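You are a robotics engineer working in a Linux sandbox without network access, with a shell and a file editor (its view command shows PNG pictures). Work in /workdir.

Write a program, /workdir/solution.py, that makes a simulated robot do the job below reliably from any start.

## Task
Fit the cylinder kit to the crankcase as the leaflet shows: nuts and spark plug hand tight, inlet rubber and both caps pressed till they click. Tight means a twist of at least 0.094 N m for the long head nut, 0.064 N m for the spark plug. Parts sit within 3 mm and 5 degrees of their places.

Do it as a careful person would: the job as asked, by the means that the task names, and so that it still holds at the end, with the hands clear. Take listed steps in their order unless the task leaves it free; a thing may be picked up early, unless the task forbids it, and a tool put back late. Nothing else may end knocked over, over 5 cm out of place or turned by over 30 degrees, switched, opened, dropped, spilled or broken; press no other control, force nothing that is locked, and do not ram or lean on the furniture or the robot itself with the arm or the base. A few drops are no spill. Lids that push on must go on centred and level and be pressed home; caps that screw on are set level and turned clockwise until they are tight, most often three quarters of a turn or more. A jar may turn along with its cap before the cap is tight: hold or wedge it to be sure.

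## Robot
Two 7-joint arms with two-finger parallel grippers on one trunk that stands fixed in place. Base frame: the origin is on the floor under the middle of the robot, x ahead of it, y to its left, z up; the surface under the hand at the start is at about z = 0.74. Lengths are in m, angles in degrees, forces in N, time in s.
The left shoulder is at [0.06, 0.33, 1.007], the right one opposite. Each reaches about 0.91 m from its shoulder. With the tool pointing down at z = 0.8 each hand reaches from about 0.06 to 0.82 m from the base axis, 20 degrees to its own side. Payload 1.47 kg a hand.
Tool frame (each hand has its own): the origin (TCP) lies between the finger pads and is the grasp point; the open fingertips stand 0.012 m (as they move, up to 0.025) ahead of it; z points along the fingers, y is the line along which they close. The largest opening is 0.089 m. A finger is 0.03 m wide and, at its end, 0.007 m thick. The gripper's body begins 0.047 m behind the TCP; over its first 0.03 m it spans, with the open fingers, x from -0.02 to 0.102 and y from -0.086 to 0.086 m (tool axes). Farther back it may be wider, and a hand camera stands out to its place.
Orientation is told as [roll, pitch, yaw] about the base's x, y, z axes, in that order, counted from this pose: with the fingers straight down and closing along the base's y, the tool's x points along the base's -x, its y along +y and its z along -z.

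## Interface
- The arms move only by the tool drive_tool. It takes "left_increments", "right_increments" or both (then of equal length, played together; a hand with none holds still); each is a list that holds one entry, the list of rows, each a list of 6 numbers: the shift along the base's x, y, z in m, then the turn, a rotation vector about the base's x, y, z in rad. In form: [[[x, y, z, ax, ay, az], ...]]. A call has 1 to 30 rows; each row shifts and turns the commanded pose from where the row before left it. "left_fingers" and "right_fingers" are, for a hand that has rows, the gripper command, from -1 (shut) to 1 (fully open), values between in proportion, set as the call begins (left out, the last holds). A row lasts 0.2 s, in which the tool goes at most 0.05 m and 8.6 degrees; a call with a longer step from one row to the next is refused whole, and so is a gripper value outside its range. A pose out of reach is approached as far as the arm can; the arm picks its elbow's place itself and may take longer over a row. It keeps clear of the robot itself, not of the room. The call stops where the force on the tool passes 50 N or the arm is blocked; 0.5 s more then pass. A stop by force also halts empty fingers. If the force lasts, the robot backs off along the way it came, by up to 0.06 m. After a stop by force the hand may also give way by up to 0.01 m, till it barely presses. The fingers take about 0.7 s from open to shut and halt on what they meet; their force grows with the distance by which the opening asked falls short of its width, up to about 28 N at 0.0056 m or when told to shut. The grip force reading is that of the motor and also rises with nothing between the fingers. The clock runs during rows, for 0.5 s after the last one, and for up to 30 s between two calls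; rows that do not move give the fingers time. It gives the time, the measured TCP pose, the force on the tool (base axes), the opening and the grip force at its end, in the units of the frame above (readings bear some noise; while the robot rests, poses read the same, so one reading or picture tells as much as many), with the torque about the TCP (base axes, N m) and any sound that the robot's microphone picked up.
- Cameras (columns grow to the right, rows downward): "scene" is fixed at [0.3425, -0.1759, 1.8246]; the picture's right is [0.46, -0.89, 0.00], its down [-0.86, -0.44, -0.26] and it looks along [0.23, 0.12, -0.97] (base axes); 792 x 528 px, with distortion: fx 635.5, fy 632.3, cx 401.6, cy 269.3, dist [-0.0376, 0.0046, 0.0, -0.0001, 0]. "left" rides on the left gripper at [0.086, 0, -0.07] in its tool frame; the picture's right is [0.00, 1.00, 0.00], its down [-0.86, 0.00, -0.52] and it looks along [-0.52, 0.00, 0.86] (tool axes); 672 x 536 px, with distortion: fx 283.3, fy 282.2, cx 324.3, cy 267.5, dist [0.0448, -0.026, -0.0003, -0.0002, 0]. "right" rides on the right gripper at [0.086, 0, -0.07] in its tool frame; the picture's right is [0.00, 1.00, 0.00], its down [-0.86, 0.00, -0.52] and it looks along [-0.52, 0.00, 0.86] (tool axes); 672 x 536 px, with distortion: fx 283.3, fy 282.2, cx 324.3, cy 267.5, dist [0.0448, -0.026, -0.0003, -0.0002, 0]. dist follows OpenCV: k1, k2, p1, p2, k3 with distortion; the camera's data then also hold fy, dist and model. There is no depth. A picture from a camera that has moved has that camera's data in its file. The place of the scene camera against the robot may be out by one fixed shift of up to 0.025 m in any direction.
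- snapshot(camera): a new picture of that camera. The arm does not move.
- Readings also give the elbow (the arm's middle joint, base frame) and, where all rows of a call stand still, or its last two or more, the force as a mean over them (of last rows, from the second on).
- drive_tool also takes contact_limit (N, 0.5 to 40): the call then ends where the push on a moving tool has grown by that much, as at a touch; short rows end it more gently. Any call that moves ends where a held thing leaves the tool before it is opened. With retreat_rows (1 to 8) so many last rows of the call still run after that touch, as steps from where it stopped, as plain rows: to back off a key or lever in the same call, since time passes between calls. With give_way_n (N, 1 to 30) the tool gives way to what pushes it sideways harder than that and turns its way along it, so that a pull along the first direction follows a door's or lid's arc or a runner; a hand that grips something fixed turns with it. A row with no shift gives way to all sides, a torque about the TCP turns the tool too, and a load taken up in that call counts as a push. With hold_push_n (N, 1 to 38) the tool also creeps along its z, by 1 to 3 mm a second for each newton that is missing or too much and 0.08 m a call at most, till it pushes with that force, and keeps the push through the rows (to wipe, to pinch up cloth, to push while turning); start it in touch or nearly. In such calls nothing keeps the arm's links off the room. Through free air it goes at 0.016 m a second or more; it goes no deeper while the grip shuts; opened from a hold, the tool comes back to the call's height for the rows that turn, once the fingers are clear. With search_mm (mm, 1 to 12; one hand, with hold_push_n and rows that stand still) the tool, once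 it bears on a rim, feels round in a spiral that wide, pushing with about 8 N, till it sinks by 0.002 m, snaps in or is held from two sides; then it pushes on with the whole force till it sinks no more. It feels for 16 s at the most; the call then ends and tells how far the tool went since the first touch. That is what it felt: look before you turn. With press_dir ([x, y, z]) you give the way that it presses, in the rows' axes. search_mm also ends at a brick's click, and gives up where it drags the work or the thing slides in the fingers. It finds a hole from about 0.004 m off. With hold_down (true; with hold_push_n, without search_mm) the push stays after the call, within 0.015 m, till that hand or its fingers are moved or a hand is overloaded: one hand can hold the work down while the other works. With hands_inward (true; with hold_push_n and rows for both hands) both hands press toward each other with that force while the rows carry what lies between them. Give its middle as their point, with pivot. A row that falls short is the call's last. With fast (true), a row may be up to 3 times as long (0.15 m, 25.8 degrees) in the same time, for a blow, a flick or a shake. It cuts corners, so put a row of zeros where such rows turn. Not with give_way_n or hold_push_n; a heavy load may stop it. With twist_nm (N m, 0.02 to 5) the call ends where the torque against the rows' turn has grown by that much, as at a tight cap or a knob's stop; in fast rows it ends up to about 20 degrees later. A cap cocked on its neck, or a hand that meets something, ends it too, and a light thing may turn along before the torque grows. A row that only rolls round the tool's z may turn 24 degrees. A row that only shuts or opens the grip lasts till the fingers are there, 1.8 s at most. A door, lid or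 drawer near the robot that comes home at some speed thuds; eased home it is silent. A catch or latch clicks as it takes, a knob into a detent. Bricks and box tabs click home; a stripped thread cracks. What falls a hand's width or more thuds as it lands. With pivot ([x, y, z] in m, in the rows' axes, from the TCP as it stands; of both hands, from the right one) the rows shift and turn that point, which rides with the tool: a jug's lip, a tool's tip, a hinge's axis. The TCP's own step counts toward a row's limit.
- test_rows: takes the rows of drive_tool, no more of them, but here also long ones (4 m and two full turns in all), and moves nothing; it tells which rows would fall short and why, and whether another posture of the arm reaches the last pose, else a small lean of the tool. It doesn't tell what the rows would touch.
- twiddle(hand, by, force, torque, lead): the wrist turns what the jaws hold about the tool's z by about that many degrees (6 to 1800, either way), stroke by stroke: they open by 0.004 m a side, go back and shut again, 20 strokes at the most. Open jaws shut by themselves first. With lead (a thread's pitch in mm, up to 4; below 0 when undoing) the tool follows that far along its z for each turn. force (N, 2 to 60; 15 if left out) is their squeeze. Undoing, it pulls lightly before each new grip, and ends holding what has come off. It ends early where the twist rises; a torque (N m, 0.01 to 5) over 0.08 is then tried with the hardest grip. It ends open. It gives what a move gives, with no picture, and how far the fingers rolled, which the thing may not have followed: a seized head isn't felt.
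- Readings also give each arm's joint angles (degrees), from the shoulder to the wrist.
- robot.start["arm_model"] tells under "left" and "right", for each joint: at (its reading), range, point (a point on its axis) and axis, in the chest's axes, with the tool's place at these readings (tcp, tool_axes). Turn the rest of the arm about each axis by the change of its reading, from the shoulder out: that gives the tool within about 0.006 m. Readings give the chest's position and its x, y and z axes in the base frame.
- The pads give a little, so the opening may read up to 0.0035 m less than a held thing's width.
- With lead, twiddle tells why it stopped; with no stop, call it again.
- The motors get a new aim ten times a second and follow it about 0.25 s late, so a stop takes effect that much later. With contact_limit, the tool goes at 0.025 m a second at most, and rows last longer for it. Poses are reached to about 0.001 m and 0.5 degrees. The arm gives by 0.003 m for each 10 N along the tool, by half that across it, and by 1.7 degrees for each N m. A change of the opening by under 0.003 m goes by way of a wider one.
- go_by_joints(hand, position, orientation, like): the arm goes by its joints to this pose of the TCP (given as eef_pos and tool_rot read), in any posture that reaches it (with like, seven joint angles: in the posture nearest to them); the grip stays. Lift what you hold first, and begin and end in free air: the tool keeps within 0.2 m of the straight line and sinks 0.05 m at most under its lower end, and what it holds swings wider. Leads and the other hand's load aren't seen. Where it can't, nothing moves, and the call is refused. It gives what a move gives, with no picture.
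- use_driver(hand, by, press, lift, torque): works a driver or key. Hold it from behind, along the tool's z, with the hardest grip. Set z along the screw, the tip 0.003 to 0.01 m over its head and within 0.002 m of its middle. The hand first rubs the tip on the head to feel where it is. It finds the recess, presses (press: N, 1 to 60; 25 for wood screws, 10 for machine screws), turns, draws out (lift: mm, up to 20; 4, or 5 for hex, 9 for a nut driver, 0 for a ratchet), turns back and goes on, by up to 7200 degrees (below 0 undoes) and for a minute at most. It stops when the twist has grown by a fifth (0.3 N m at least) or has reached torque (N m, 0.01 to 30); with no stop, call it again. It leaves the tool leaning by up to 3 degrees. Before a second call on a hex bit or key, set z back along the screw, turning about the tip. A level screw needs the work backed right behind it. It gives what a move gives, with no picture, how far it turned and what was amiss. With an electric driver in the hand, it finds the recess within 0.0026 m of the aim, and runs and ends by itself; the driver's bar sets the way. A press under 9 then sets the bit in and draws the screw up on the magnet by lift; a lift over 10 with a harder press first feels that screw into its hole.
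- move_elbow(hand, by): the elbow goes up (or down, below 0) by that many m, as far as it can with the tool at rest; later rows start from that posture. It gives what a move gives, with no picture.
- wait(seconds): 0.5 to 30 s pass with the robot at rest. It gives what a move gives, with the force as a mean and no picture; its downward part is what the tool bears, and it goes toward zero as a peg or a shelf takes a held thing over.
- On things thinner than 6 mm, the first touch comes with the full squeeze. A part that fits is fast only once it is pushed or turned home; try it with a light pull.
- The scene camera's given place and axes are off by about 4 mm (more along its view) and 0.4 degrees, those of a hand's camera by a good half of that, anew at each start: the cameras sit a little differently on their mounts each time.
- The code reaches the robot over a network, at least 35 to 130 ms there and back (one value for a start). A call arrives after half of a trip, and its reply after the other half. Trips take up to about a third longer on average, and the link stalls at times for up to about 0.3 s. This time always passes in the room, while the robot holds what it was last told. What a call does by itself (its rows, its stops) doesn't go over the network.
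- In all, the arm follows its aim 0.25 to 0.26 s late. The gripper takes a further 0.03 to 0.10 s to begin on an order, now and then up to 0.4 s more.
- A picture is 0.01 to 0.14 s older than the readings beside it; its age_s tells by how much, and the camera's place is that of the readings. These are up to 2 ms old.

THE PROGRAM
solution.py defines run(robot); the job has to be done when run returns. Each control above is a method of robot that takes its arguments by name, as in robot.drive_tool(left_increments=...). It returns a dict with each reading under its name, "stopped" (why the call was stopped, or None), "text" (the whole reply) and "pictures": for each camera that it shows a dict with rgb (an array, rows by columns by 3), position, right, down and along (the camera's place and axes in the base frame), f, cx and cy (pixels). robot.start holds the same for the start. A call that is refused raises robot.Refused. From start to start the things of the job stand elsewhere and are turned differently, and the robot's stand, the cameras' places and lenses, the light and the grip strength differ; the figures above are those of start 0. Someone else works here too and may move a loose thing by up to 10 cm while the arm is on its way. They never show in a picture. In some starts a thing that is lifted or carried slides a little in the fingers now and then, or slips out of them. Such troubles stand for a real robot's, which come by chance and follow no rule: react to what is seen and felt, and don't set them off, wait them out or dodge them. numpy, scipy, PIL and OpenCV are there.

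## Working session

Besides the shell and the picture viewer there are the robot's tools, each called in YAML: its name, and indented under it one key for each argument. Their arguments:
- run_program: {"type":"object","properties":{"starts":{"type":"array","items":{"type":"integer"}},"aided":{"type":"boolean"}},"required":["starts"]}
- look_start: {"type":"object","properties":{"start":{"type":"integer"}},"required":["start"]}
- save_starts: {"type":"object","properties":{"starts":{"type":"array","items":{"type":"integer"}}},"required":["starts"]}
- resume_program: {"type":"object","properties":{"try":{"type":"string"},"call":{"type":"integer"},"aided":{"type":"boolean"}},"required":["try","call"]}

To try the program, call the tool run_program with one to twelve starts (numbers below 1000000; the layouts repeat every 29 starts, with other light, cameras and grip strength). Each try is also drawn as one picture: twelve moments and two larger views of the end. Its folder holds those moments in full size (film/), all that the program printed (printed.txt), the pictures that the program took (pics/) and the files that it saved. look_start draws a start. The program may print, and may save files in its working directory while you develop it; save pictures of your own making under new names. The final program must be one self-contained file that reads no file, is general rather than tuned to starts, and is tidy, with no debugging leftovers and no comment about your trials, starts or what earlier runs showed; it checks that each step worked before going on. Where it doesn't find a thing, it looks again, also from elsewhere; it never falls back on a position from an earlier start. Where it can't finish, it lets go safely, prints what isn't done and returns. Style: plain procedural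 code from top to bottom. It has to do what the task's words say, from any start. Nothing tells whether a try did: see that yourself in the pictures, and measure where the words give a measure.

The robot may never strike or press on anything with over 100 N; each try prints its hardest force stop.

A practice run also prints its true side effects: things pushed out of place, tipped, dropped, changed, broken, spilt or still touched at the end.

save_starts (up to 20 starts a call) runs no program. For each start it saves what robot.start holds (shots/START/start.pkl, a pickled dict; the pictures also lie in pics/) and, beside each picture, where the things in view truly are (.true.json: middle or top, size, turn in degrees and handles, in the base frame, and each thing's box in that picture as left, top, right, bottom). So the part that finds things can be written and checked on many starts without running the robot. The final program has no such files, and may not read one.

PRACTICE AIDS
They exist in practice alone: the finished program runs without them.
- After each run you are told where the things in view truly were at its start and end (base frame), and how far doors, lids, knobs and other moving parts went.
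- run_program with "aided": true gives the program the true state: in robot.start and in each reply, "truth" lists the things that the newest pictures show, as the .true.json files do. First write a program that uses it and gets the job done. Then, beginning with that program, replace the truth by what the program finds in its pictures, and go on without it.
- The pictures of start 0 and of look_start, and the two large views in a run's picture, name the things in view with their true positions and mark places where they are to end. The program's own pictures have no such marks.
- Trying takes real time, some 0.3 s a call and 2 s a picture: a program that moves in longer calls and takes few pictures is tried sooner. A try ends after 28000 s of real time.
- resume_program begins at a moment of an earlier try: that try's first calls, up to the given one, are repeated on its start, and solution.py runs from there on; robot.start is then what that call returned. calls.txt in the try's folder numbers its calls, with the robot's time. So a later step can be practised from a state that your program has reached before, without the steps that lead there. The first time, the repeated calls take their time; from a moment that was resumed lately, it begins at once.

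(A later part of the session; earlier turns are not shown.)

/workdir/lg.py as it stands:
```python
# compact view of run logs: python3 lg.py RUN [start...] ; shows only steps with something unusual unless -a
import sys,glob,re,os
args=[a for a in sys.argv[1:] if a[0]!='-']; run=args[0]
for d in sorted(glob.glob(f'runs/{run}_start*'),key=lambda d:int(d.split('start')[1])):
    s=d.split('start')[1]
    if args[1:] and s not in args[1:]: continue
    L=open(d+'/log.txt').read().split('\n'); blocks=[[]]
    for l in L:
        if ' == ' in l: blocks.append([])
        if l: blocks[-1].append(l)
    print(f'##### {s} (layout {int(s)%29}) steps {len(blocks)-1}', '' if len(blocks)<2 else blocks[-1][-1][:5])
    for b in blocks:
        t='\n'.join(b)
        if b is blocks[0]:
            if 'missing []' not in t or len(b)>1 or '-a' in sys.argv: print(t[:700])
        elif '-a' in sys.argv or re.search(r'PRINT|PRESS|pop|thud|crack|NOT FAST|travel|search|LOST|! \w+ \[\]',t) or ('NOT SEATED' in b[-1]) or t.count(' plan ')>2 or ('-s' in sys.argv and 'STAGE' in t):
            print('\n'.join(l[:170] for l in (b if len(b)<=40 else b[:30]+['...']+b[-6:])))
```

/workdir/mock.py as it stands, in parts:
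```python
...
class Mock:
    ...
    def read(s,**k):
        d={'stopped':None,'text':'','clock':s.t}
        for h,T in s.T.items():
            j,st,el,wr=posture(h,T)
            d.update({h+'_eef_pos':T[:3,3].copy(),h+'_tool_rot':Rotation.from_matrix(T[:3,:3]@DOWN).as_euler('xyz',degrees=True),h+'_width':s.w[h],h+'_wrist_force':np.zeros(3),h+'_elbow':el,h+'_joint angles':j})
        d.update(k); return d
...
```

```bash
cd /workdir && export OMP_NUM_THREADS=1 OPENBLAS_NUM_THREADS=1 && cat ed.py p1.py f2.py dev.py | head -150; python3 -c "import ast;ast.parse(open('solution.py').read())"
```

```text
def sub(f,a,b,n=1):
    f='/workdir/src/'+f if not f.startswith('/') else f
    s=open(f).read(); assert a in s,(f,a); open(f,'w').write(s.replace(a,b) if n==0 else s.replace(a,b,n))
def redef(f,name,new):
    """replace the top-level def of that name"""
    import re
    f='/workdir/src/'+f; s=open(f).read(); m=re.search(r'^def %s\(.*?(?=\n\n\n|\Z)'%name,s,re.S|re.M); assert m,(f,name)
    tail=s[m.end():]; open(f,'w').write(s[:m.start()]+new.strip('\n')+(tail if tail else '\n') if new.strip() else s[:m.start()]+tail.lstrip('\n'))
from dev import *
def load(s):
    Wd,M=pickle.load(open(f'w/{s}.pkl','rb')); WORLD.fixtures,WORLD.loose,WORLD.table,WORLD.fitted=Wd.fixtures,Wd.loose,Wd.table,[]
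    for i in WORLD.loose: i.views=[]; i.shape=KINDS[i.name].shape
def tilt(T,h): return angle((T@h.tool)[:3,2],-Z)
if __name__=='__main__':
  for s in map(int,sys.argv[1:]):
    load(s); t=time.time(); out=[]
    for st in STEPS:
        k=KINDS[st.name]; o=st.name.split()[-1][:3]+':'
        for hop in range(3):
            try: p=choose(st,Counter())
            except Trouble:
                o+='FAIL' if any(i.name==st.name for i in WORLD.loose) else '-'; forget(next((j for j in WORLD.loose if j.name==st.name),None)); break
            forget(p.item); h=p.hold
            o+='%s%.1f'%(p.hand[0].upper(),p.cost)+('/%.0f,%.0f'%(tilt(p.take.T,h),tilt(p.leave.T,h)) if max(tilt(p.take.T,h),tilt(p.leave.T,h))>9 else '')
            if p.direct: o+='^%.0f'%(p.leave.rise*1e3) if p.leave.rise>0 else ''; break
            WORLD.loose.append(thing(st.name,k.shape,p.leave.T)); o+='>'
        WORLD.fitted.append(thing(st.name,k.shape,WORLD.fixtures['crankcase'].T@st.seat)); out.append(o)
    print(s,'%.0fs'%(time.time()-t),' '.join(out),flush=True)
from truthlib import *
import sys
COUNT={'dowel':2,'washer':4,'nut':4}
def setup(s):
    TINTS.update(left=0,right=0); WORLD.fixtures.clear(); WORLD.loose.clear(); MOUNT_ERROR.update(left=np.eye(4),right=np.eye(4))
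    if s<29:
        vs=[prepare(v) for v in survey(s)]; c=find_crankcase(vs)
        fit(CRANKCASE,c.T,[v for v in vs if v.hand=='right'],(1,1,.5,.1,.1,1),calibrate=True)
        WORLD.fixtures['crankcase']=c; find_surroundings(vs); return vs
    d=sorted(glob.glob(f'runs/02[0-9]_start{s}'))[-1]; vs=[prepare(W(f)) for f in sorted(glob.glob(d+'/0*.pkl'))[:16]]
    WORLD.fixtures['crankcase']=find_crankcase(vs[:8]); find_surroundings(vs[:8])
    for h in ('right','left'):
        t=WORLD.fixtures['crankcase']
        if bearings(h,t.T)[0]>0.66: t=WORLD.fixtures[h+' board']
        fit(t.shape,t.T,[v for v in vs if v.hand==h],(5,5,1,.2,.2,3),(8,6,4,3,2,1.5,1,1,1),calibrate=True)
    for k,t in WORLD.fixtures.items(): WORLD.fixtures[k]=fit_fixture(k,t.shape,[t.T],vs)
    return vs
def report(s,rej):
    tr=truth(s%29); out=[]
    for name in KINDS:
        its=[c for c in WORLD.loose if c.name==name]; o=[]
        for c in its:
            ts=[x for x in tr if x.name==name]; f=''
            if ts:
                x=min(ts,key=lambda x:np.linalg.norm(middle(c)-x.centre)); d=np.linalg.norm(middle(c)-x.centre)*1000
                dy=wrap(heading(c.T[:3,0])-heading(x.T[:3,0]),KINDS[name].symmetry); dt=angle(c.T[:3,2],Z)-x.tilt
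                if d>(13 if x.tilt>30 or name=='barrel' else 5) and (name!='nut' or len(ts)==4): f+=' D%.0f'%d
                if abs(dt)>5 and d<20: f+=' T%.0f'%dt
                if abs(dy)>5 and KINDS[name].symmetry>60 and x.tilt<30: f+=' Y%.0f'%dy
            o.append('%.0f%s'%(c.score*100,f))
        r=max([c.score for c in rej if c.name==name and not any(overlapping(c,q) for q in WORLD.loose)]+[0])
        out.append(name.split()[-1][:4]+':'+','.join(o)+('/%.0f'%(r*100) if r>0.17 else '')+(' MISSING' if missing(name) else ''))
    return ' '.join(out)
if __name__=='__main__':
  for s in map(int,sys.argv[1:]):
    vs=setup(s); t=time.time(); rej=[]; find_parts(vs)
    print(s,'%.0fs leaf %.2f'%(time.time()-t,WORLD.fixtures['leaflet'].score),report(s,rej),flush=True)
    pickle.dump((WORLD,MOUNT_ERROR),open(f'w/{s}.pkl','wb'))
# development helpers: exec the src pieces into this namespace
import glob,pickle,os,time,sys
for _f in sorted(glob.glob('/workdir/src/[a-y]_*.py')): exec(compile(open(_f).read(),_f,'exec'))
SHAPES={k:v.shape for k,v in KINDS.items()}
np.set_printoptions(precision=4,suppress=True,linewidth=200)
def V(f,hand=None):
    pic,r=pickle.load(open(f,'rb')); h=hand or r.get('hand') or ('left' if 'sl' in f else 'right')
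    v=make_view(pic,h); v.r=r; v.pic_given=v.given; v.given=pose(r[h+'_eef_pos'],Rotation.from_euler('xyz',r[h+'_tool_rot'],degrees=True).as_matrix()@np.diag([-1,1,-1.]))@CAMERA_MOUNT; v.name=f.split('/')[-1][:-4]
    v.gripper=gripper_shape(v.given@inverse(CAMERA_MOUNT),r[h+'_width'])
    return v
def save(n,rgb): cv2.imwrite(f'/workdir/v/{n}.png',np.ascontiguousarray(rgb[...,::-1]))
def grid(ims,n):
    ims=ims+[ims[0]*0]*(-len(ims)%n); return np.vstack([np.hstack(ims[i:i+n]) for i in range(0,len(ims),n)])
def overlay(v,items,c,size,out=400,screens=(),gain=1.0,flip=True,label=''):
    c=np.array(c,float); u,w=project(v,c); half=size/2*v.focal[0]/carry(inverse(camera(v)),c)[2]; z=out/2/half
    A=np.float32([[-z,0,z*(u+half)],[0,-z,z*(w+half)]])
    im=cv2.warpAffine(np.clip(255*(v.rgb/255)**(1/gain),0,255).astype(np.uint8),A,(out,out),flags=cv2.INTER_CUBIC)
    for sh,T in items:
        e=sh.edges[visible_edges(sh,T,v,screens,most=3000)]
        if not len(e): continue
        _,_,off,m=match_edges(v,e,T,1.0)
        uv=project(v,carry(T,e[:,:3]))@A[:,:2].T+A[:,2]
        for p,k in zip(uv,m): cv2.circle(im,tuple(np.round(p*4).astype(int)),3,(0,255,255) if k>0.4 else (255,0,255),-1,cv2.LINE_AA,2)
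    cv2.putText(im,getattr(v,'name','')+label,(5,15),0,0.5,(255,255,0),1); return im
def measure(build,par,free,T,views,slack,spreads=(3,2,2,1.5,1.5,1,1,1,1),calibrate=False,screens=(),prior=3.0):
    """joint fit of pose, named sizes and (optionally) mount errors"""
    par=dict(par); p0=dict(par); start=T; hands=sorted({v.hand for v in views}) if calibrate else []
    n=6+len(free)+6*len(hands)
    sig=np.r_[np.array(slack)*np.repeat([MM,np.radians(1)],3),[prior]*len(free),([3*MM]*3+[np.radians(.4)]*3)*len(hands)]
    for sp in spreads:
        sh=build(Record(**par)); D=[(build(Record(**{**par,k:par[k]+1e-5})).edges[:,:3]-sh.edges[:,:3])/1e-5 for k in free]
        H=np.diag(sig**-2.); g=-H@np.concatenate([difference(T,start),[par[k]-p0[k] for k in free]]+[difference(MOUNT_ERROR[h],np.eye(4)) for h in hands]); ms=[];os_=[]
        for v in views:
            rows=visible_edges(sh,T,v,screens,most=1500); e=sh.edges[rows]
            if not len(e): continue
            pts,nm,off,m=match_edges(v,e,T,sp); pull=nm*v.focal/pts[:,2:]; pull=np.c_[pull,-dot(pull,pts[:,:2])/pts[:,2]]
            w=pull@camera(v)[:3,:3].T; J=np.zeros((len(e),n)); J[:,:3]=w; J[:,3:6]=np.cross(e[:,:3]@T[:3,:3].T,w)
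            for i,d in enumerate(D): J[:,6+i]=dot(d[rows]@T[:3,:3].T,w)
            if hands:
                i=6+len(free)+6*hands.index(v.hand); J[:,i:i+6]=np.c_[-pull,-np.cross(pts,pull)]
            W=J.T*m/(2+sp**2); H+=W@J; g+=W@off; ms.append(m); os_.append(off)
        s=np.linalg.solve(H,g); T=nudged(T,s[:6])
        for i,k in enumerate(free): par[k]+=s[6+i]
        for i,h in enumerate(hands): MOUNT_ERROR[h]=nudged(MOUNT_ERROR[h],s[6+len(free)+6*i:][:6])
    sd=np.sqrt(np.diag(np.linalg.inv(H))); m=np.concatenate(ms); o=np.concatenate(os_)
    print('score %.3f rms %.3f'%(m.mean(),np.sqrt((m*o*o).sum()/m.sum())),show(T),' '.join(f'{k}={par[k]:.2f}'+(f'(±{sd[6+i]:.1f})' if sd[6+i]>0.15 else '') for i,k in enumerate(free)))
    for h in hands: print(h,'mount',difference(MOUNT_ERROR[h],np.eye(4))*np.repeat([1000,57.3],3))
    return par,T
def show(T): return 'pos %s yaw %.1f tilt %.1f'%(np.round(T[:3,3]*1000,1),heading(T[:3,0]),angle(T[:3,2],Z))
def W(f):
    """view saved by hook.py"""
    d=pickle.load(open(f,'rb')); rgb=cv2.imdecode(d['png'],1)
    v=make_view(dict(rgb=rgb,right=X,down=Y,along=Z,position=0*X,f=d['focal'][0],fy=d['focal'][1],cx=d['centre'][0],cy=d['centre'][1],dist=d['dist']),d['hand'])
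    v.given=d['given']; v.tool=v.given@inverse(CAMERA_MOUNT); v.gripper=gripper_shape(v.tool,d['width']); v.name=f.split('/')[-1][:-4]; v.mount=d['mount']; v.tag=d.get('tag'); v.extra=d
    return v
SHAPES.update({'crankcase':CRANKCASE,'left board':LEFT_BOARD,'right board':RIGHT_BOARD,'leaflet':LEAFLET})
def full(b):
    t=thing(b.name,SHAPES[b.name],b.T,b.score); t.on_crankcase=b.on_crankcase; return t
def setstate(s):
    WORLD.fixtures={k:full(v) for k,v in s['fixtures'].items()}; WORLD.loose=list(map(full,s['loose'])); WORLD.fitted=list(map(full,s['fitted'])); WORLD.table=s['table']
    MOUNT_ERROR.update(s['mount']); CRANKCASE_SEEN.update(s['seen']); TINTS.update(s.get('tints',{}))
def P(run,start,n,state=True):
    """prepared view n of a run; sets WORLD as it was then"""
    d=f'/workdir/runs/{run:03d}_start{start}'; v=W(f'{d}/{n:03d}.pkl')
    if state:
        setstate(v.extra['state']); TINTS.update(pickle.load(open(d+'/state00.pk','rb'))['tints'])
    return prepare(v)
```

run_program:
  starts: [59,61,62,66]

```text
start 59: the program ran to its end; ended at 1709 s after 687 calls; force stops 0; side effects: none; picture: runs/025_start59/film.png
truly, at the start (base frame, m): crankcase stand middle [0.574, 0.007, 0.833], turned -83.0 degrees; hollow dowel middle [0.458, 0.085, 0.748], turned -94.0 degrees; hollow dowel middle [0.413, 0.239, 0.748], turned 167.0 degrees; green base gasket middle [0.518, 0.21, 0.758], turned -90.0 degrees; cylinder barrel middle [0.72, 0.194, 0.791], turned -24.0 degrees; copper head gasket middle [0.568, 0.324, 0.758], turned -90.0 degrees; cylinder head middle [0.676, -0.394, 0.758], turned -23.0 degrees; head washer middle [0.495, -0.16, 0.758], turned -90.0 degrees; head washer middle [0.495, -0.202, 0.758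], turned -90.0 degrees; head washer middle [0.495, -0.244, 0.758], turned -90.0 degrees; head washer middle [0.495, -0.286, 0.758], turned -90.0 degrees; reed valve block middle [0.474, 0.316, 0.765], turned -144.0 degrees; long head nut middle [0.434, -0.137, 0.753], turned -23.0 degrees; long head nut middle [0.775, -0.291, 0.753], turned 146.0 degrees; long head nut middle [0.742, -0.154, 0.762], turned 135.0 degrees; long head nut middle [0.518, -0.339, 0.762], turned -5.0 degrees
truly, at the end (base frame, m): crankcase stand middle [0.574, 0.007, 0.833], turned -83.0 degrees; green base gasket middle [0.57, 0.035, 0.833], turned -174.0 degrees; cylinder barrel middle [0.561, 0.034, 0.861], turned -84.0 degrees; cylinder head middle [0.57, 0.036, 0.914], turned -83.0 degrees; reed valve block middle [0.581, -0.046, 0.808], turned 97.0 degrees; long head nut middle [0.545, 0.055, 0.931], turned 131.0 degrees; long head nut middle [0.591, 0.061, 0.931], turned 62.0 degrees; long head nut middle [0.551, 0.009, 0.931], turned -3.0 degrees; long head nut middle [0.597, 0.015, 0.931], turned 176.0 degrees; spark plug middle [0.57, 0.036, 0.948], turned 55.0 degrees; red plug cap middle [0.57, 0.036, 0.976], turned -49.0 degrees; inlet rubber middle [0.581, -0.046, 0.838], turned -83.0 degrees; yellow dust cap middle [0.834, -0.365, 0.746], turned -75.0 degrees

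start 61: the program ran to its end; ended at 394 s after 229 calls; force stops 0; side effects: none; picture: runs/025_start61/film.png
truly, at the start (base frame, m): crankcase stand middle [0.56, -0.023, 0.833], turned -1.0 degrees; hollow dowel middle [0.507, 0.403, 0.748], turned -143.0 degrees; hollow dowel middle [0.617, 0.125, 0.748], turned 124.0 degrees; green base gasket middle [0.518, 0.21, 0.758], turned -90.0 degrees; cylinder barrel middle [0.729, 0.164, 0.791], turned 82.0 degrees; copper head gasket middle [0.568, 0.324, 0.758], turned -90.0 degrees; cylinder head middle [0.806, -0.319, 0.753], turned -88.0 degrees; head washer middle [0.495, -0.16, 0.758], turned -90.0 degrees; head washer middle [0.495, -0.202, 0.758], turned -90.0 degrees; head washer middle [0.495, -0.244, 0.758], turned -90.0 degrees; head washer middle [0.495, -0.286, 0.758], turned -90.0 degrees; reed valve block middle [0.648, 0.418, 0.756], turned 126.0 degrees; long head nut middle [0.755, 0.086, 0.753], turned -161.0 degrees; long head nut middle [0.467, -0.249, 0.762], turned 164.0 degrees; long head nut middle [0.455, -0.133, 0.753], turned -57.0 degrees; long head nut middle [0.465, -0.286, 0.762], turned 33.0 degrees
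truly, at the end (base frame, m): crankcase stand middle [0.56, -0.023, 0.833], turned -1.0 degrees; cylinder barrel middle [0.533, -0.032, 0.861], turned -1.0 degrees; copper head gasket middle [0.533, -0.022, 0.901], turned -77.0 degrees; cylinder head middle [0.806, -0.319, 0.753], turned -88.0 degrees; head washer middle [0.495, -0.16, 0.758], turned -90.0 degrees; head washer middle [0.495, -0.202, 0.758], turned -90.0 degrees; head washer middle [0.495, -0.244, 0.758], turned -90.0 degrees; head washer middle [0.495, -0.286, 0.758], turned -90.0 degrees; reed valve block middle [0.648, 0.418, 0.756], turned 126.0 degrees; long head nut middle [0.755, 0.086, 0.753], turned -161.0 degrees; long head nut middle [0.467, -0.249, 0.762], turned 164.0 degrees; long head nut middle [0.455, -0.133, 0.753], turned -57.0 degrees; long head nut middle [0.465, -0.286, 0.762], turned 33.0 degrees; spark plug middle [0.583, -0.096, 0.757], turned -23.0 degrees; red plug cap middle [0.721, 0.03, 0.765], turned 151.0 degrees; inlet rubber middle [0.726, 0.355, 0.769], turned 180.0 degrees

start 62: the program ran to its end; ended at 165 s after 91 calls; force stops 0; side effects: none; picture: runs/025_start62/film.png
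truly, at the start (base frame, m): crankcase stand middle [0.521, 0.064, 0.833], turned -129.0 degrees; hollow dowel middle [0.455, 0.304, 0.748], turned 18.0 degrees; hollow dowel middle [0.434, 0.469, 0.748], turned 153.0 degrees; green base gasket middle [0.518, 0.26, 0.758], turned -90.0 degrees; cylinder barrel middle [0.682, 0.245, 0.791], turned -93.0 degrees; copper head gasket middle [0.568, 0.374, 0.758], turned -90.0 degrees; cylinder head middle [0.738, -0.164, 0.763], turned -81.0 degrees; head washer middle [0.495, -0.11, 0.758], turned -90.0 degrees; head washer middle [0.495, -0.152, 0.758], turned -90.0 degrees; head washer middle [0.495, -0.194, 0.758], turned -90.0 degrees; head washer middle [0.495, -0.236, 0.758], turned -90.0 degrees; reed valve block middle [0.527, 0.476, 0.756], turned 5.0 degrees; long head nut middle [0.622, -0.352, 0.753], turned 35.0 degrees; long head nut middle [0.461, -0.322, 0.753], turned -161.0 degrees; long head nut middle [0.818, -0.27, 0.753], turned 75.0 degrees; long head nut middle [0.697, -0.386, 0.753], turned 45.0 degrees
truly, at the end (base frame, m): crankcase stand middle [0.521, 0.064, 0.833], turned -129.0 degrees; hollow dowel middle [0.455, 0.304, 0.748], turned 18.0 degrees; hollow dowel middle [0.543, 0.053, 0.834], turned 161.0 degrees; green base gasket middle [0.518, 0.26, 0.758], turned -90.0 degrees; cylinder barrel middle [0.682, 0.245, 0.791], turned -93.0 degrees; copper head gasket middle [0.568, 0.374, 0.758], turned -90.0 degrees; cylinder head middle [0.738, -0.164, 0.763], turned -81.0 degrees; head washer middle [0.495, -0.11, 0.758], turned -90.0 degrees; head washer middle [0.495, -0.152, 0.758], turned -90.0 degrees; head washer middle [0.495, -0.194, 0.758], turned -90.0 degrees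; head washer middle [0.495, -0.236, 0.758], turned -90.0 degrees; reed valve block middle [0.527, 0.476, 0.756], turned 5.0 degrees; long head nut middle [0.622, -0.352, 0.753], turned 35.0 degrees; long head nut middle [0.461, -0.322, 0.753], turned -161.0 degrees; long head nut middle [0.818, -0.27, 0.753], turned 75.0 degrees; long head nut middle [0.697, -0.386, 0.753], turned 45.0 degrees

start 66: the program ran to its end; ended at 1267 s after 617 calls; force stops 0; side effects: none; picture: runs/025_start66/film.png
truly, at the start (base frame, m): crankcase stand middle [0.505, 0.005, 0.833], turned 174.0 degrees; hollow dowel middle [0.629, 0.336, 0.748], turned 179.0 degrees; hollow dowel middle [0.535, 0.399, 0.748], turned 24.0 degrees; green base gasket middle [0.359, 0.208, 0.758], turned -93.0 degrees; cylinder barrel middle [0.48, 0.209, 0.791], turned -93.0 degrees; copper head gasket middle [0.414, 0.319, 0.758], turned -93.0 degrees; cylinder head middle [0.465, -0.187, 0.766], turned -72.0 degrees; head washer middle [0.345, -0.16, 0.758], turned -90.0 degrees; head washer middle [0.345, -0.202, 0.758], turned -90.0 degrees; head washer middle [0.345, -0.244, 0.758], turned -90.0 degrees; head washer middle [0.345, -0.286, 0.758], turned -90.0 degrees; reed valve block middle [0.293, 0.271, 0.756], turned -70.0 degrees; long head nut middle [0.287, -0.293, 0.753], turned -175.0 degrees; long head nut middle [0.298, 0.095, 0.753], turned -81.0 degrees; long head nut middle [0.59, -0.101, 0.753], turned 74.0 degrees; long head nut middle [0.354, 0.101, 0.753], turned -110.0 degrees
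truly, at the end (base frame, m): crankcase stand middle [0.505, 0.005, 0.833], turned 174.0 degrees; cylinder barrel middle [0.534, 0.011, 0.861], turned 174.0 degrees; cylinder head middle [0.533, 0.002, 0.914], turned -7.0 degrees; head washer middle [0.513, 0.027, 0.916], turned 148.0 degrees; head washer middle [0.553, -0.023, 0.916], turned -42.0 degrees; head washer middle [0.558, 0.022, 0.916], turned -34.0 degrees; head washer middle [0.507, -0.019, 0.916], turned 150.0 degrees; reed valve block middle [0.293, 0.271, 0.756], turned -70.0 degrees; long head nut middle [0.508, -0.018, 0.931], turned -8.0 degrees; spark plug middle [0.512, -0.395, 0.772], turned 177.0 degrees; red plug cap middle [0.726, -0.368, 0.765], turned -48.0 degrees; inlet rubber middle [0.598, 0.207, 0.761], turned -125.0 degrees; yellow dust cap middle [0.585, -0.277, 0.755], turned -109.0 degrees
```

```bash
cd /workdir && python3 lg.py 025
```

```text
##### 59 (layout 1) steps 19 1700 
1700 == 18 inlet cap call 683
1700 PRINT inlet cap: no inlet cap was found that can be taken up; trying again
1700 PRINT inlet cap: no inlet cap was found that can be taken up; trying again
1700 PRINT inlet cap: no inlet cap was found that can be taken up; trying again
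1700 PRINT inlet cap: no inlet cap was found that can be taken up; trying again
1700 PRINT inlet cap: no inlet cap was found that can be taken up; trying again
1700 PRINT inlet cap: no inlet cap was found that can be taken up; trying again
1700 PRINT inlet cap: no inlet cap was found that can be taken up; trying again
1700 PRINT inlet cap: no inlet cap was found that can be taken up; trying again
1700 PRINT inlet cap: no inlet cap was found that can be taken up; trying again
1700 PRINT inlet cap: no inlet cap was found that can be taken up; trying again
1700 PRINT inlet cap: no inlet cap was found that can be taken up; trying again
1700 PRINT inlet cap: no inlet cap was found that can be taken up; trying again
1700 PRINT inlet cap: no inlet cap was found that can be taken up; trying again
1700 PRINT inlet cap: no inlet cap was found that can be taken up; trying again
1700 PRINT Stopped: the inlet cap could not be fitted. Not fitted: inlet cap
##### 61 (layout 3) steps 6  386 
  84 == 0 dowel call 59
 120   look l #18 was 0.48 now 0.66 [506.8 403.2 739.9] y0 t0.0 moved [-0.2  0.3 -0.2] 
 120   plan l hold 0 cost 1.7 tilt 0>0 rise 24
 124   take #19 still 0.00 w 17.2
 124 PRINT dowel: the dowel is no longer where it was; trying again
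 133   look l #21 was 0.66 now 0.66 [432.1 384.9 739.2] y1 t0.0 moved [-74.7 -18.3  -0.8] 
 140   look l #23 was 0.66 now 0.66 [432.7 384.9 739.4] y1 t0.0 moved [0.6 0.  0.2] 
 140   plan l hold 1 cost 2.0 tilt 0>0 rise 24
 152   take #24 still 0.61 w 8.7 shift [ 0.1 -0.   0.3] off [-0.  -0.5 -0. ]
 165    lower 6  [-0.1  0.4 95.4] F [-0.2 -0.8  0. ]
 170    lower 54  [ 0.1  0.6 41.5] F [ 0.  -1.8  0.3]
 174    lower 18  [ 0.1  0.5 22.7] F [ 1.  -0.8  0.7]
 177   sight #26 n1 0.43 [-0.   0.1 -0.1] tilt 0.4 ok
 386 == 5 head call 225
 386 PRINT head: no head was found that can be taken up; trying again
 386 PRINT head: no head was found that can be taken up; trying again
 386 PRINT head: no head was found that can be taken up; trying again
 386 PRINT head: no head was found that can be taken up; trying again
 386 PRINT head: no head was found that can be taken up; trying again
 386 PRINT head: no head was found that can be taken up; trying again
 386 PRINT head: no head was found that can be taken up; trying again
 386 PRINT head: no head was found that can be taken up; trying again
 386 PRINT head: no head was found that can be taken up; trying again
 386 PRINT head: no head was found that can be taken up; trying again
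 386 PRINT head: no head was found that can be taken up; trying again
 386 PRINT head: no head was found that can be taken up; trying again
 386 PRINT head: no head was found that can be taken up; trying again
 386 PRINT head: no head was found that can be taken up; trying again
 386 PRINT Stopped: the head could not be fitted. Not fitted: head, washer, washer, washer, washer, nut, nut, nut, nut, spark plug, plug cap, reed block, inlet rubber, in
##### 62 (layout 4) steps 2  153 
 153 == 1 dowel call 87
 153 PRINT dowel: no dowel was found that can be taken up; trying again
 153 PRINT dowel: no dowel was found that can be taken up; trying again
 153 PRINT dowel: no dowel was found that can be taken up; trying again
 153 PRINT dowel: no dowel was found that can be taken up; trying again
 153 PRINT dowel: no dowel was found that can be taken up; trying again
 153 PRINT dowel: no dowel was found that can be taken up; trying again
 153 PRINT dowel: no dowel was found that can be taken up; trying again
 153 PRINT dowel: no dowel was found that can be taken up; trying again
 153 PRINT dowel: no dowel was found that can be taken up; trying again
 153 PRINT dowel: no dowel was found that can be taken up; trying again
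 153 PRINT dowel: no dowel was found that can be taken up; trying again
 153 PRINT dowel: no dowel was found that can be taken up; trying again
 153 PRINT dowel: no dowel was found that can be taken up; trying again
 153 PRINT dowel: no dowel was found that can be taken up; trying again
 153 PRINT Stopped: the dowel could not be fitted. Not fitted: dowel, base gasket, barrel, head gasket, head, washer, washer, washer, washer, nut, nut, nut, nut, spark pl
##### 66 (layout 8) steps 14 1260 
 306 == 4 head gasket call 189
 313   look l #42 was 0.69 now 0.80 [413.9 319.3 756.9] y-0 t0.0 moved [-0.5 -0.2  0.1] 
 313   plan l hold 0 cost 0.1 tilt 0>0 rise 3
 326    ! drive_tool [] stopped in row 4 (left hand): the held thing left the tool; the commanded pose is now the measured one
 326   take #43 still 0.68 w 48.8 shift [-0.1  0.  -0.3] off [ 0.6  4.6 -0. ]
 326 PRINT head gasket: the part slipped from the fingers; trying again
 336   search head gasket views 44 47 missing []
 344   look l #49 was 0.67 now 0.79 [415.4 318.8 756.8] y1 t0.0 moved [ 0.1 -0.1  0.6] 
 344   plan l hold 0 cost 0.9 tilt 0>0 rise 3
 356    ! drive_tool [] stopped in row 3 (left hand): the held thing left the tool; the commanded pose is now the measured one
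 356   take #50 still 0.65 w 49.0 shift [-0.1 -0.1 -0.4] off [1.1 4.8 0.3]
 356 PRINT head gasket: the part slipped from the fingers; trying again
 366   search head gasket views 51 54 missing []
 376   look l #56 was 0.71 now 0.79 [416.8 318.2 756.3] y3 t0.0 moved [ 0.2  0.1 -0.3] 
 376   plan l hold 0 cost 1.7 tilt 0>0 rise 3
 390   take #57 still 0.72 w 63.3
 390 PRINT head gasket: the fingers missed the head gasket; trying again
 397   look l #59 was 0.79 now 0.77 [419.3 317.4 756.8] y3 t0.0 moved [ 2.5 -0.7  0.5] 
 397   plan l hold 1 cost 2.3 tilt 15>15 rise 5
 408   take #60 still 0.61 w 54.3 shift [-0.1 -0.  -0.1] off [-0.5  1.8  0.1]
 420    lower 6  [-0.4  0.3 21.6] F [ 1.1  0.  -0.6]
 424    lower 17  [-0.3  0.2  5. ] F [ 0.1  0.6 -0.4]
 424    centre 0 [-0.3  0.2  5. ] F [ 0.1  0.6 -0.4]
 427   sight #62 n1 0.62 [-0.1  0.4  0.1] tilt 0.3 ok
 632 == 10 nut call 438
 646   look l #93 was 0.38 now 0.33 [297.9  94.6 739.9] y11 t0.0 moved [ 0.2 -0.1 -0.3] 
 646   plan l hold 0 cost 0.0 tilt 0>0 rise 0
 663   take #94 still 0.46 w 13.4 shift [-0.2  0.  -0.3] off [ 0.3 -0.   0.2]
 667    ! go_by_joints ['heard: thud, thud'] stopped (left hand): the held thing left the tool; the commanded pose is now the measured one
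 667    travel left [507. -18. 977.] miss [ 17.5  -7.2 -27.2  -0.2  -0.2  11.5] elbow off 3 [38. 14.  1. 92. -0. 74. -9.] [38. 15.  0. 92. -0. 73. -9.]
 667 PRINT nut: the part slipped from the fingers; trying again
 667   sight #95 n1 0.19 [ 0.  -0.5  0.8] tilt 1.0 ok
 673   sight #97 n3 0.15 [-0.3  0.2 -2.4] tilt 2.2 NOT SEATED
 680   sight #99 n5 0.15 [-0.1 -0.5  0.5] tilt 2.3 NOT SEATED
 695   search nut views 100 103 missing []
 710   look r #105 was 0.36 now 0.50 [354.1 100.8 739.6] y45 t0.0 moved [ 0.1 -0.2 -0.4] 
 710   plan r hold 0 cost 0.0 tilt 0>0 rise 0
 725   take #106 still 0.39 w 13.2 shift [-0.   0.1  0.2] off [ 0.5  0.  -0.3]
 736    lower 7 STOP [0.1 0.2 5.8] F [-0.2 -0.6  1.4]
 803    twiddle 1240.0 8  z 128.0
 867    twiddle 851.0 7 the twist at the wrist rose to the torque asked for z 125.4
 870   sight #108 n1 0.39 [ 0.2 -0.   1.3] tilt 1.9 ok
 876   sight #110 n3 0.40 [0.3 0.1 0.8] tilt 1.5 ok
1260 == 13 nut call 614
1260 PRINT nut: no nut was found that can be taken up; trying again
1260 PRINT nut: no nut was found that can be taken up; trying again
1260 PRINT nut: no nut was found that can be taken up; trying again
1260 PRINT nut: no nut was found that can be taken up; trying again
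1260 PRINT nut: no nut was found that can be taken up; trying again
1260 PRINT nut: no nut was found that can be taken up; trying again
1260 PRINT nut: no nut was found that can be taken up; trying again
1260 PRINT nut: no nut was found that can be taken up; trying again
1260 PRINT nut: no nut was found that can be taken up; trying again
1260 PRINT nut: no nut was found that can be taken up; trying again
1260 PRINT nut: no nut was found that can be taken up; trying again
1260 PRINT nut: no nut was found that can be taken up; trying again
1260 PRINT nut: no nut was found that can be taken up; trying again
1260 PRINT nut: no nut was found that can be taken up; trying again
1260 PRINT Stopped: the nut could not be fitted. Not fitted: nut, spark plug, plug cap, reed block, inlet rubber, inlet cap
```

```bash
cd /workdir && export OMP_NUM_THREADS=1 OPENBLAS_NUM_THREADS=1 && python3 lg.py 025 59 -a | cut -c1-150 | grep -v "no inlet cap was" | head -230
```

```text
##### 59 (layout 1) steps 19 1700 
  86 survey crank 0.72 leafl 0.44 left  0.53 right 0.66 | cap 83 cap 82 bloc 62 rubb 51 barr 65 head 52 wash 72 wash 70 gask 69 gask 64 wash 55 wash 5
  86 == 0 dowel call 59
 125   look l #18 was 0.57 now 0.58 [458.3  86.  738.6] y-1 t0.0 moved [ 0.6  0.7 -1.2] 
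 125   plan l hold 1 cost 1.7 tilt 0>0 rise 24
 140   take #19 still 0.46 w 8.5 shift [ 0.  -0.1  0.5] off [ 0.1 -0.9 -0.2]
 152    lower 6  [-0.2  0.  95.3] F [ 0.1  0.6 -0.3]
 158    lower 54  [-0.5 -0.1 42.3] F [ 0.3 -0.4  0. ]
 162    lower 19  [-0.3 -0.1 24. ] F [ 0.7  0.  -0.2]
 165   sight #21 n1 0.42 [-0.1  0.   0.5] tilt 0.5 ok
 165 == 1 dowel call 89
 175   look l #23 was 0.53 now 0.58 [413.7 239.3 740.2] y-2 t0.0 moved [0.4 0.3 0.1] 
 175   plan l hold 0 cost 1.7 tilt 0>0 rise 24
 187   take #24 still 0.53 w 8.9 shift [-0.2  0.3 -0.8] off [ 0.2 -0.4 -0. ]
 199    lower 6  [-0.2 -0.  95. ] F [-0.2  0.6  0.1]
 204    lower 53  [-0.  -0.2 42.6] F [-0.2 -0.6 -0.3]
 209    lower 19  [-0.3  0.3 23.1] F [ 0.6 -0.3  0.8]
 212   sight #26 n1 0.05 [-0.  -0.  11.9] tilt 0.4 NOT SEATED
 221   sight #28 n3 0.42 [-0.1  0.   1.6] tilt 0.6 ok
 221 == 2 base gasket call 127
 231   look l #30 was 0.64 now 0.69 [517.8 210.1 757. ] y-0 t0.0 moved [ 0.1 -0.3 -0. ] 
 231   plan l hold 0 cost 1.2 tilt 0>0 rise 32
 243   take #31 still 0.73 w 60.8 shift [-0.1 -0.   0.1] off [0.8 0.  0.1]
 254    lower 6  [-0.  -0.1 90.1] F [0.3 0.  0.4]
 258    lower 40  [-0.  -0.2 49.6] F [-0.8 -0.3 -0.1]
 263    lower 18  [-0.2  0.3 31.5] F [-0.3 -0.8 -0.8]
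 263    centre 0 [-0.2  0.3 31.5] F [-0.3 -0.8 -0.8]
 266   sight #33 n1 0.68 [-0.1 -0.4 -0.5] tilt 0.9 ok
 266 == 3 barrel call 157
 276   look l #35 was 0.65 now 0.67 [724.1 202.9 763.9] y-24 t0.0 moved [ 0.  -0.2  0.3] 
 276   plan l hold 1 cost 0.6 tilt 0>0 rise 0
 289   take #36 still 0.64 w 83.9 shift [0.  0.1 0.3] off [ 0.3  0.4 -0.1]
 300    lower 5  [ 0.6  0.4 87.5] F [ 0.6 -0.3 -5.7]
 306    lower 72  [-0.6  0.2 15.9] F [ 0.8 -0.4 -5. ]
 309    lower 18 STOP [-0.6  0.4  6.7] F [-0.5  0.2 -5.4]
 327    feel [-0.2 -0.5  0.6] F [ 2.3  3.6 -0.5] 
 331   sight #38 n1 0.63 [-0.3 -0.5  0.6] tilt 0.3 ok
 331 == 4 head gasket call 187
 342   look l #40 was 0.69 now 0.77 [567.9 324.1 757.2] y3 t0.0 moved [0.2 0.  0.5] 
 342   plan l hold 0 cost 0.1 tilt 0>0 rise 3
 354   take #41 still 0.70 w 54.1 shift [-0.  -0.1 -0.3] off [-0.3  2.4  0. ]
 367    lower 6  [-0.6  0.4 22.5] F [-0.1  0.8  0.5]
 368    lower 1  [-0.7  0.5 20.2] F [ 0.6 -0.4  0.4]
 372    lower 17  [-0.3 -0.2  4. ] F [ 0.   0.3 -0.3]
 372    centre 0 [-0.3 -0.2  4. ] F [ 0.   0.3 -0.3]
 375   sight #43 n1 0.54 [-0.6 -0.1  0.8] tilt 1.6 ok
 375 == 5 head call 217
 389   look r #45 was 0.52 now 0.62 [ 676.  -392.6  745.7] y157 t5.3 moved [-0.1 -0.1  1. ] 
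 389   plan r hold 0 cost 0.7 tilt 5>0 rise 0
 403   take #46 still 0.64 w 25.9 shift [-0.1  0.  -0.2] off [ 0.2  0.4 -0.1]
 415    lower 6  [-0.1  0.3 19.4] F [-0.3  0.4 -2.9]
 416    lower 4  [ 0.4  0.3 15. ] F [ 0.   0.3 -3.6]
 421    lower 18  [0.3 0.3 0.3] F [-0.8 -1.2  2.9]
 424   sight #48 n1 0.56 [-0.   0.2  0.6] tilt 0.3 ok
 424 == 6 washer call 251
 432   look r #50 was 0.55 now 0.82 [ 494.7 -160.   757.1] y-0 t0.0 moved [-0.5  0.3  0.6] 
 432   plan r hold 0 cost 2.3 tilt 30>30 rise 9
 444   take #51 still 0.57 w 14.5 shift [-0.  -0.  -0.1] off [ 0.2 -0.1  0. ]
 456    lower 3  [ 0.  -0.3  8.1] F [ 0.1 -0.3  0.5]
 459   sight #53 n1 0.17 [-0.1 -0.   8.2] tilt 0.5 NOT SEATED
 471   sight #55 n3 0.58 [-0.4 -0.2 -0. ] tilt 0.4 ok
 471 == 7 washer call 284
 478   look r #57 was 0.70 now 0.81 [ 495.2 -202.1  757.4] y-0 t0.0 moved [ 0.4 -0.2  0.7] 
 478   plan r hold 0 cost 3.3 tilt 30>30 rise 9
 490   take #58 still 0.48 w 14.1 shift [-0.1 -0.  -0.3] off [-0.2 -0.2 -0.1]
 502    lower 2  [0.5 0.1 9.2] F [-0.1  0.2 -0.1]
 505   sight #60 n1 0.03 [-0.1 -0.  -0.2] tilt 0.1 NOT SEATED
 512   sight #62 n3 0.63 [-0.5 -0.5  1. ] tilt 0.3 ok
 512 == 8 washer call 315
 519   look r #64 was 0.55 now 0.78 [ 494.8 -286.1  756.9] y0 t0.0 moved [ 0.1 -0.3  0. ] 
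 519   plan r hold 0 cost 3.3 tilt 30>30 rise 9
 532   take #65 still 0.56 w 14.0 shift [ 0.1 -0.   0. ] off [ 0.7 -0.1  0.1]
 545    lower 3  [0.1 0.  8.6] F [ 0.1 -0.4 -0.1]
 548   sight #67 n1 0.11 [-0.   0.   0.1] tilt 0.0 NOT SEATED
 556   sight #69 n3 0.75 [-0.1 -0.3  0.3] tilt 0.7 ok
 556 == 9 washer call 348
 564   look r #71 was 0.72 now 0.71 [ 495.  -244.   757.4] y0 t0.0 moved [ 0.2 -0.1  0.7] 
 564   plan r hold 0 cost 3.3 tilt 30>30 rise 9
 578   take #72 still 0.51 w 14.0 shift [-0.1 -0.1 -0.3] off [ 0.2 -0.5 -0.1]
 588    lower 2  [-0.1 -0.5  8.8] F [ 1.2 -0.4 -0.6]
 591   sight #74 n1 0.19 [-0.  -0.   8.1] tilt 0.3 NOT SEATED
 604   sight #76 n3 0.55 [-0.   0.2  0.7] tilt 1.1 ok
 604 == 10 nut call 380
 613   look r #78 was 0.46 now 0.31 [ 517.7 -339.   749.6] y25 t0.0 moved [-0.2 -0.2  0.6] 
 613   plan r hold 0 cost 0.0 tilt 0>0 rise 0
 627   take #79 still 0.40 w 12.6 shift [ 0.1 -0.1 -0.3] off [-0.3 -0.1  0.2]
 639    lower 6 STOP [0.  0.2 6.6] F [-0.2  0.2  0.3]
 698    twiddle 1070.0 7  z 127.6
 772    twiddle 1032.0 8 the twist at the wrist rose to the torque asked for z 125.9
 775   sight #81 n1 0.45 [ 0.1  0.1 -0.2] tilt 1.0 ok
 775 == 11 nut call 407
 783   look r #83 was 0.53 now 0.35 [ 433.4 -137.2  740.1] y7 t0.0 moved [0.2 0.3 1.5] 
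 783   plan r hold 0 cost 0.0 tilt 0>0 rise 0
 799   take #84 still 0.46 w 12.8 shift [-0.1  0.  -0.4] off [-0.6  0.6 -0.3]
 810    lower 6 STOP [-0.  -0.3  6.1] F [-0.8 -0.6 -0.3]
 869    twiddle 1070.0 7  z 128.1
 941    twiddle 996.0 8 the twist at the wrist rose to the torque asked for z 124.4
 944   sight #86 n1 0.38 [ 0.  -0.2  1.4] tilt 1.3 ok
 952   sight #88 n3 0.48 [ 0.  -0.2  0.9] tilt 1.1 ok
 952 == 12 nut call 443
 960   look r #90 was 0.59 now 0.50 [ 742. -154.  749.] y44 t0.0 moved [-0.2 -0.3  0.2] 
 960   plan r hold 0 cost 0.7 tilt 0>0 rise 0
 974   take #91 still 0.47 w 13.2 shift [-0.1  0.1 -0.5] off [-0.4  0.3  0. ]
 987    lower 7 STOP [-0.1 -0.3  5.7] F [-0.5 -0.4 -0.5]
1056    twiddle 1250.0 8  z 126.8
1118    twiddle 842.0 7 the twist at the wrist rose to the torque asked for z 124.9
1121   sight #93 n1 0.45 [ 0.  -0.2  0.7] tilt 1.6 ok
1121 == 13 nut call 471
1132   look r #95 was 0.50 now 0.49 [ 774.5 -291.1  740. ] y58 t0.0 moved [-0.4 -0.7 -0.1] 
1132   plan r hold 2 cost 2.8 tilt 15>15 STAGE [468. -70. 740.] y-75 t0.0
1144   take #96 still 0.32 w 13.2 shift [ 0.1 -0.1 -0.1] off [ 0.3 -0.  -0.1]
1158    lower 8 STOP [ -82.5  -79.1 -177.1] F [ 0.7 -0.2  1. ]
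1174   look l #99 was 1.00 now 0.35 [468.5 -70.1 740.4] y-10 t0.0 moved [-0.1 -0.6  0.4] 
1174   plan l hold 0 cost 0.0 tilt 0>0 rise 0
1190   take #100 still 0.53 w 13.1 shift [-0.4  0.6 -0.6] off [-0.2  0.6 -0.3]
1202    lower 6 STOP [-0.2  0.   6. ] F [-0.8  1.3  1.1]
1270    twiddle 1250.0 8  z 127.6
1333    twiddle 852.0 7 the twist at the wrist rose to the torque asked for z 125.6
1336   sight #102 n1 0.33 [-0.   0.  -0.1] tilt 1.0 ok
1343   sight #104 n3 0.37 [ 0.   0.3 -0.2] tilt 1.6 ok
1343 == 14 spark plug call 536
1357   look r #106 was 0.55 now 0.63 [752.2 -21.3 739.8] y13 t0.0 moved [ 0.1  0.4 -0.5] 
1357   plan r hold 5 cost 2.9 tilt 15>15 STAGE [468. -70. 740.] y-75 t0.0
1374   take #107 still 0.45 w 12.2 shift [-0.1 -0.6  0.6] off [-0.1 -0.3 -0.2]
1388    lower 8 STOP [-122.9 -130.1 -176.7] F [-0.3  0.5  1.2]
1405   look r #110 was 1.00 now 0.49 [467.8 -69.9 740.9] y-77 t0.0 moved [-0.1 -0.6  0.5] 
1405   plan r hold 1 cost 0.0 tilt 0>0 rise 0
1418   take #111 still 0.57 w 12.2 shift [ 0.1  0.1 -0.3] off [-0.4  0.6  0.3]
1431    lower 6  [-0.1  0.1  7.1] F [-0.3  0.3 -1.3]
1498    twiddle 1250.0 8  z 145.7
1562    twiddle 494.0 8 the twist at the wrist rose to the torque asked for z 144.8
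1566   sight #113 n1 0.43 [-0.6 -0.   0.5] tilt 0.9 ok
1566 == 15 plug cap call 594
1574   look r #115 was 0.83 now 0.78 [ 553.8 -238.1  749.3] y-0 t0.0 moved [-0.3 -0.1 -0.5] 
1574   plan r hold 0 cost 0.0 tilt 0>0 rise 0
1589   take #116 still 0.76 w 20.5 shift [ 0.  -0.   0.1] off [0.3 0.1 0.3]
1603    lower 6  [-0.4  0.1 24.2] F [ 0.4  1.  -0.6]
1605    lower 9  [-0.  -0.  15.4] F [-0.6 -0.1 -0.6]
1609    lower 18  [0.2 0.  1.2] F [-1.1 -0.5  4.2]
1611    ! drive_tool ['heard: snap'] 
1611    lower 6  [ 0.1 -0.5  0. ] F [-4.7 -3.  11.4]
1615   sight #118 n1 0.65 [-0.5  0.3 -0.2] tilt 0.2 ok
1615 == 16 reed block call 624
1626   look l #120 was 0.62 now 0.67 [474.1 316.2 773.4] y36 t0.0 moved [ 0.4  0.4 -0.1] 
1626   plan l hold 2 cost 2.0 tilt 15>15 rise 3
1638   take #121 still 0.69 w 37.9 shift [ 0.1 -0.2  0.3] off [ 0.7 -0.6  0. ]
1651    lower 6  [ 0.2  0.3 20.4] F [-0.5 -0.7  0.1]
1655    lower 17  [-0.1  0.5  3.4] F [ 0.   0.2 -0.7]
1658   sight #123 n1 0.60 [-0.2  0.5  0.3] tilt 0.4 ok
1658 == 17 inlet rubber call 654
1669   look l #125 was 0.51 now 0.54 [513.2 399.1 747. ] y170 t0.0 moved [ 0.6  0.7 -0.2] 
1669   plan l hold 12 cost 1.3 tilt 15>15 rise 0
1682   take #126 still 0.51 w 28.9 shift [-0.  -0.2 -0.3] off [-0.1 -0.1 -0.2]
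1695    lower 6  [-0.  -0.2  2.8] F [-0.6 -0.2  0.1]
1696    ! drive_tool ['heard: snap'] 
1696    lower 5  [-0.2 -0.6  0.7] F [-2.8  1.3  6. ]
1700   sight #128 n1 0.51 [-0.3 -0.   0.4] tilt 0.4 ok
1700 == 18 inlet cap call 683
1700 PRINT Stopped: the inlet cap could not be fitted. Not fitted: inlet cap
```

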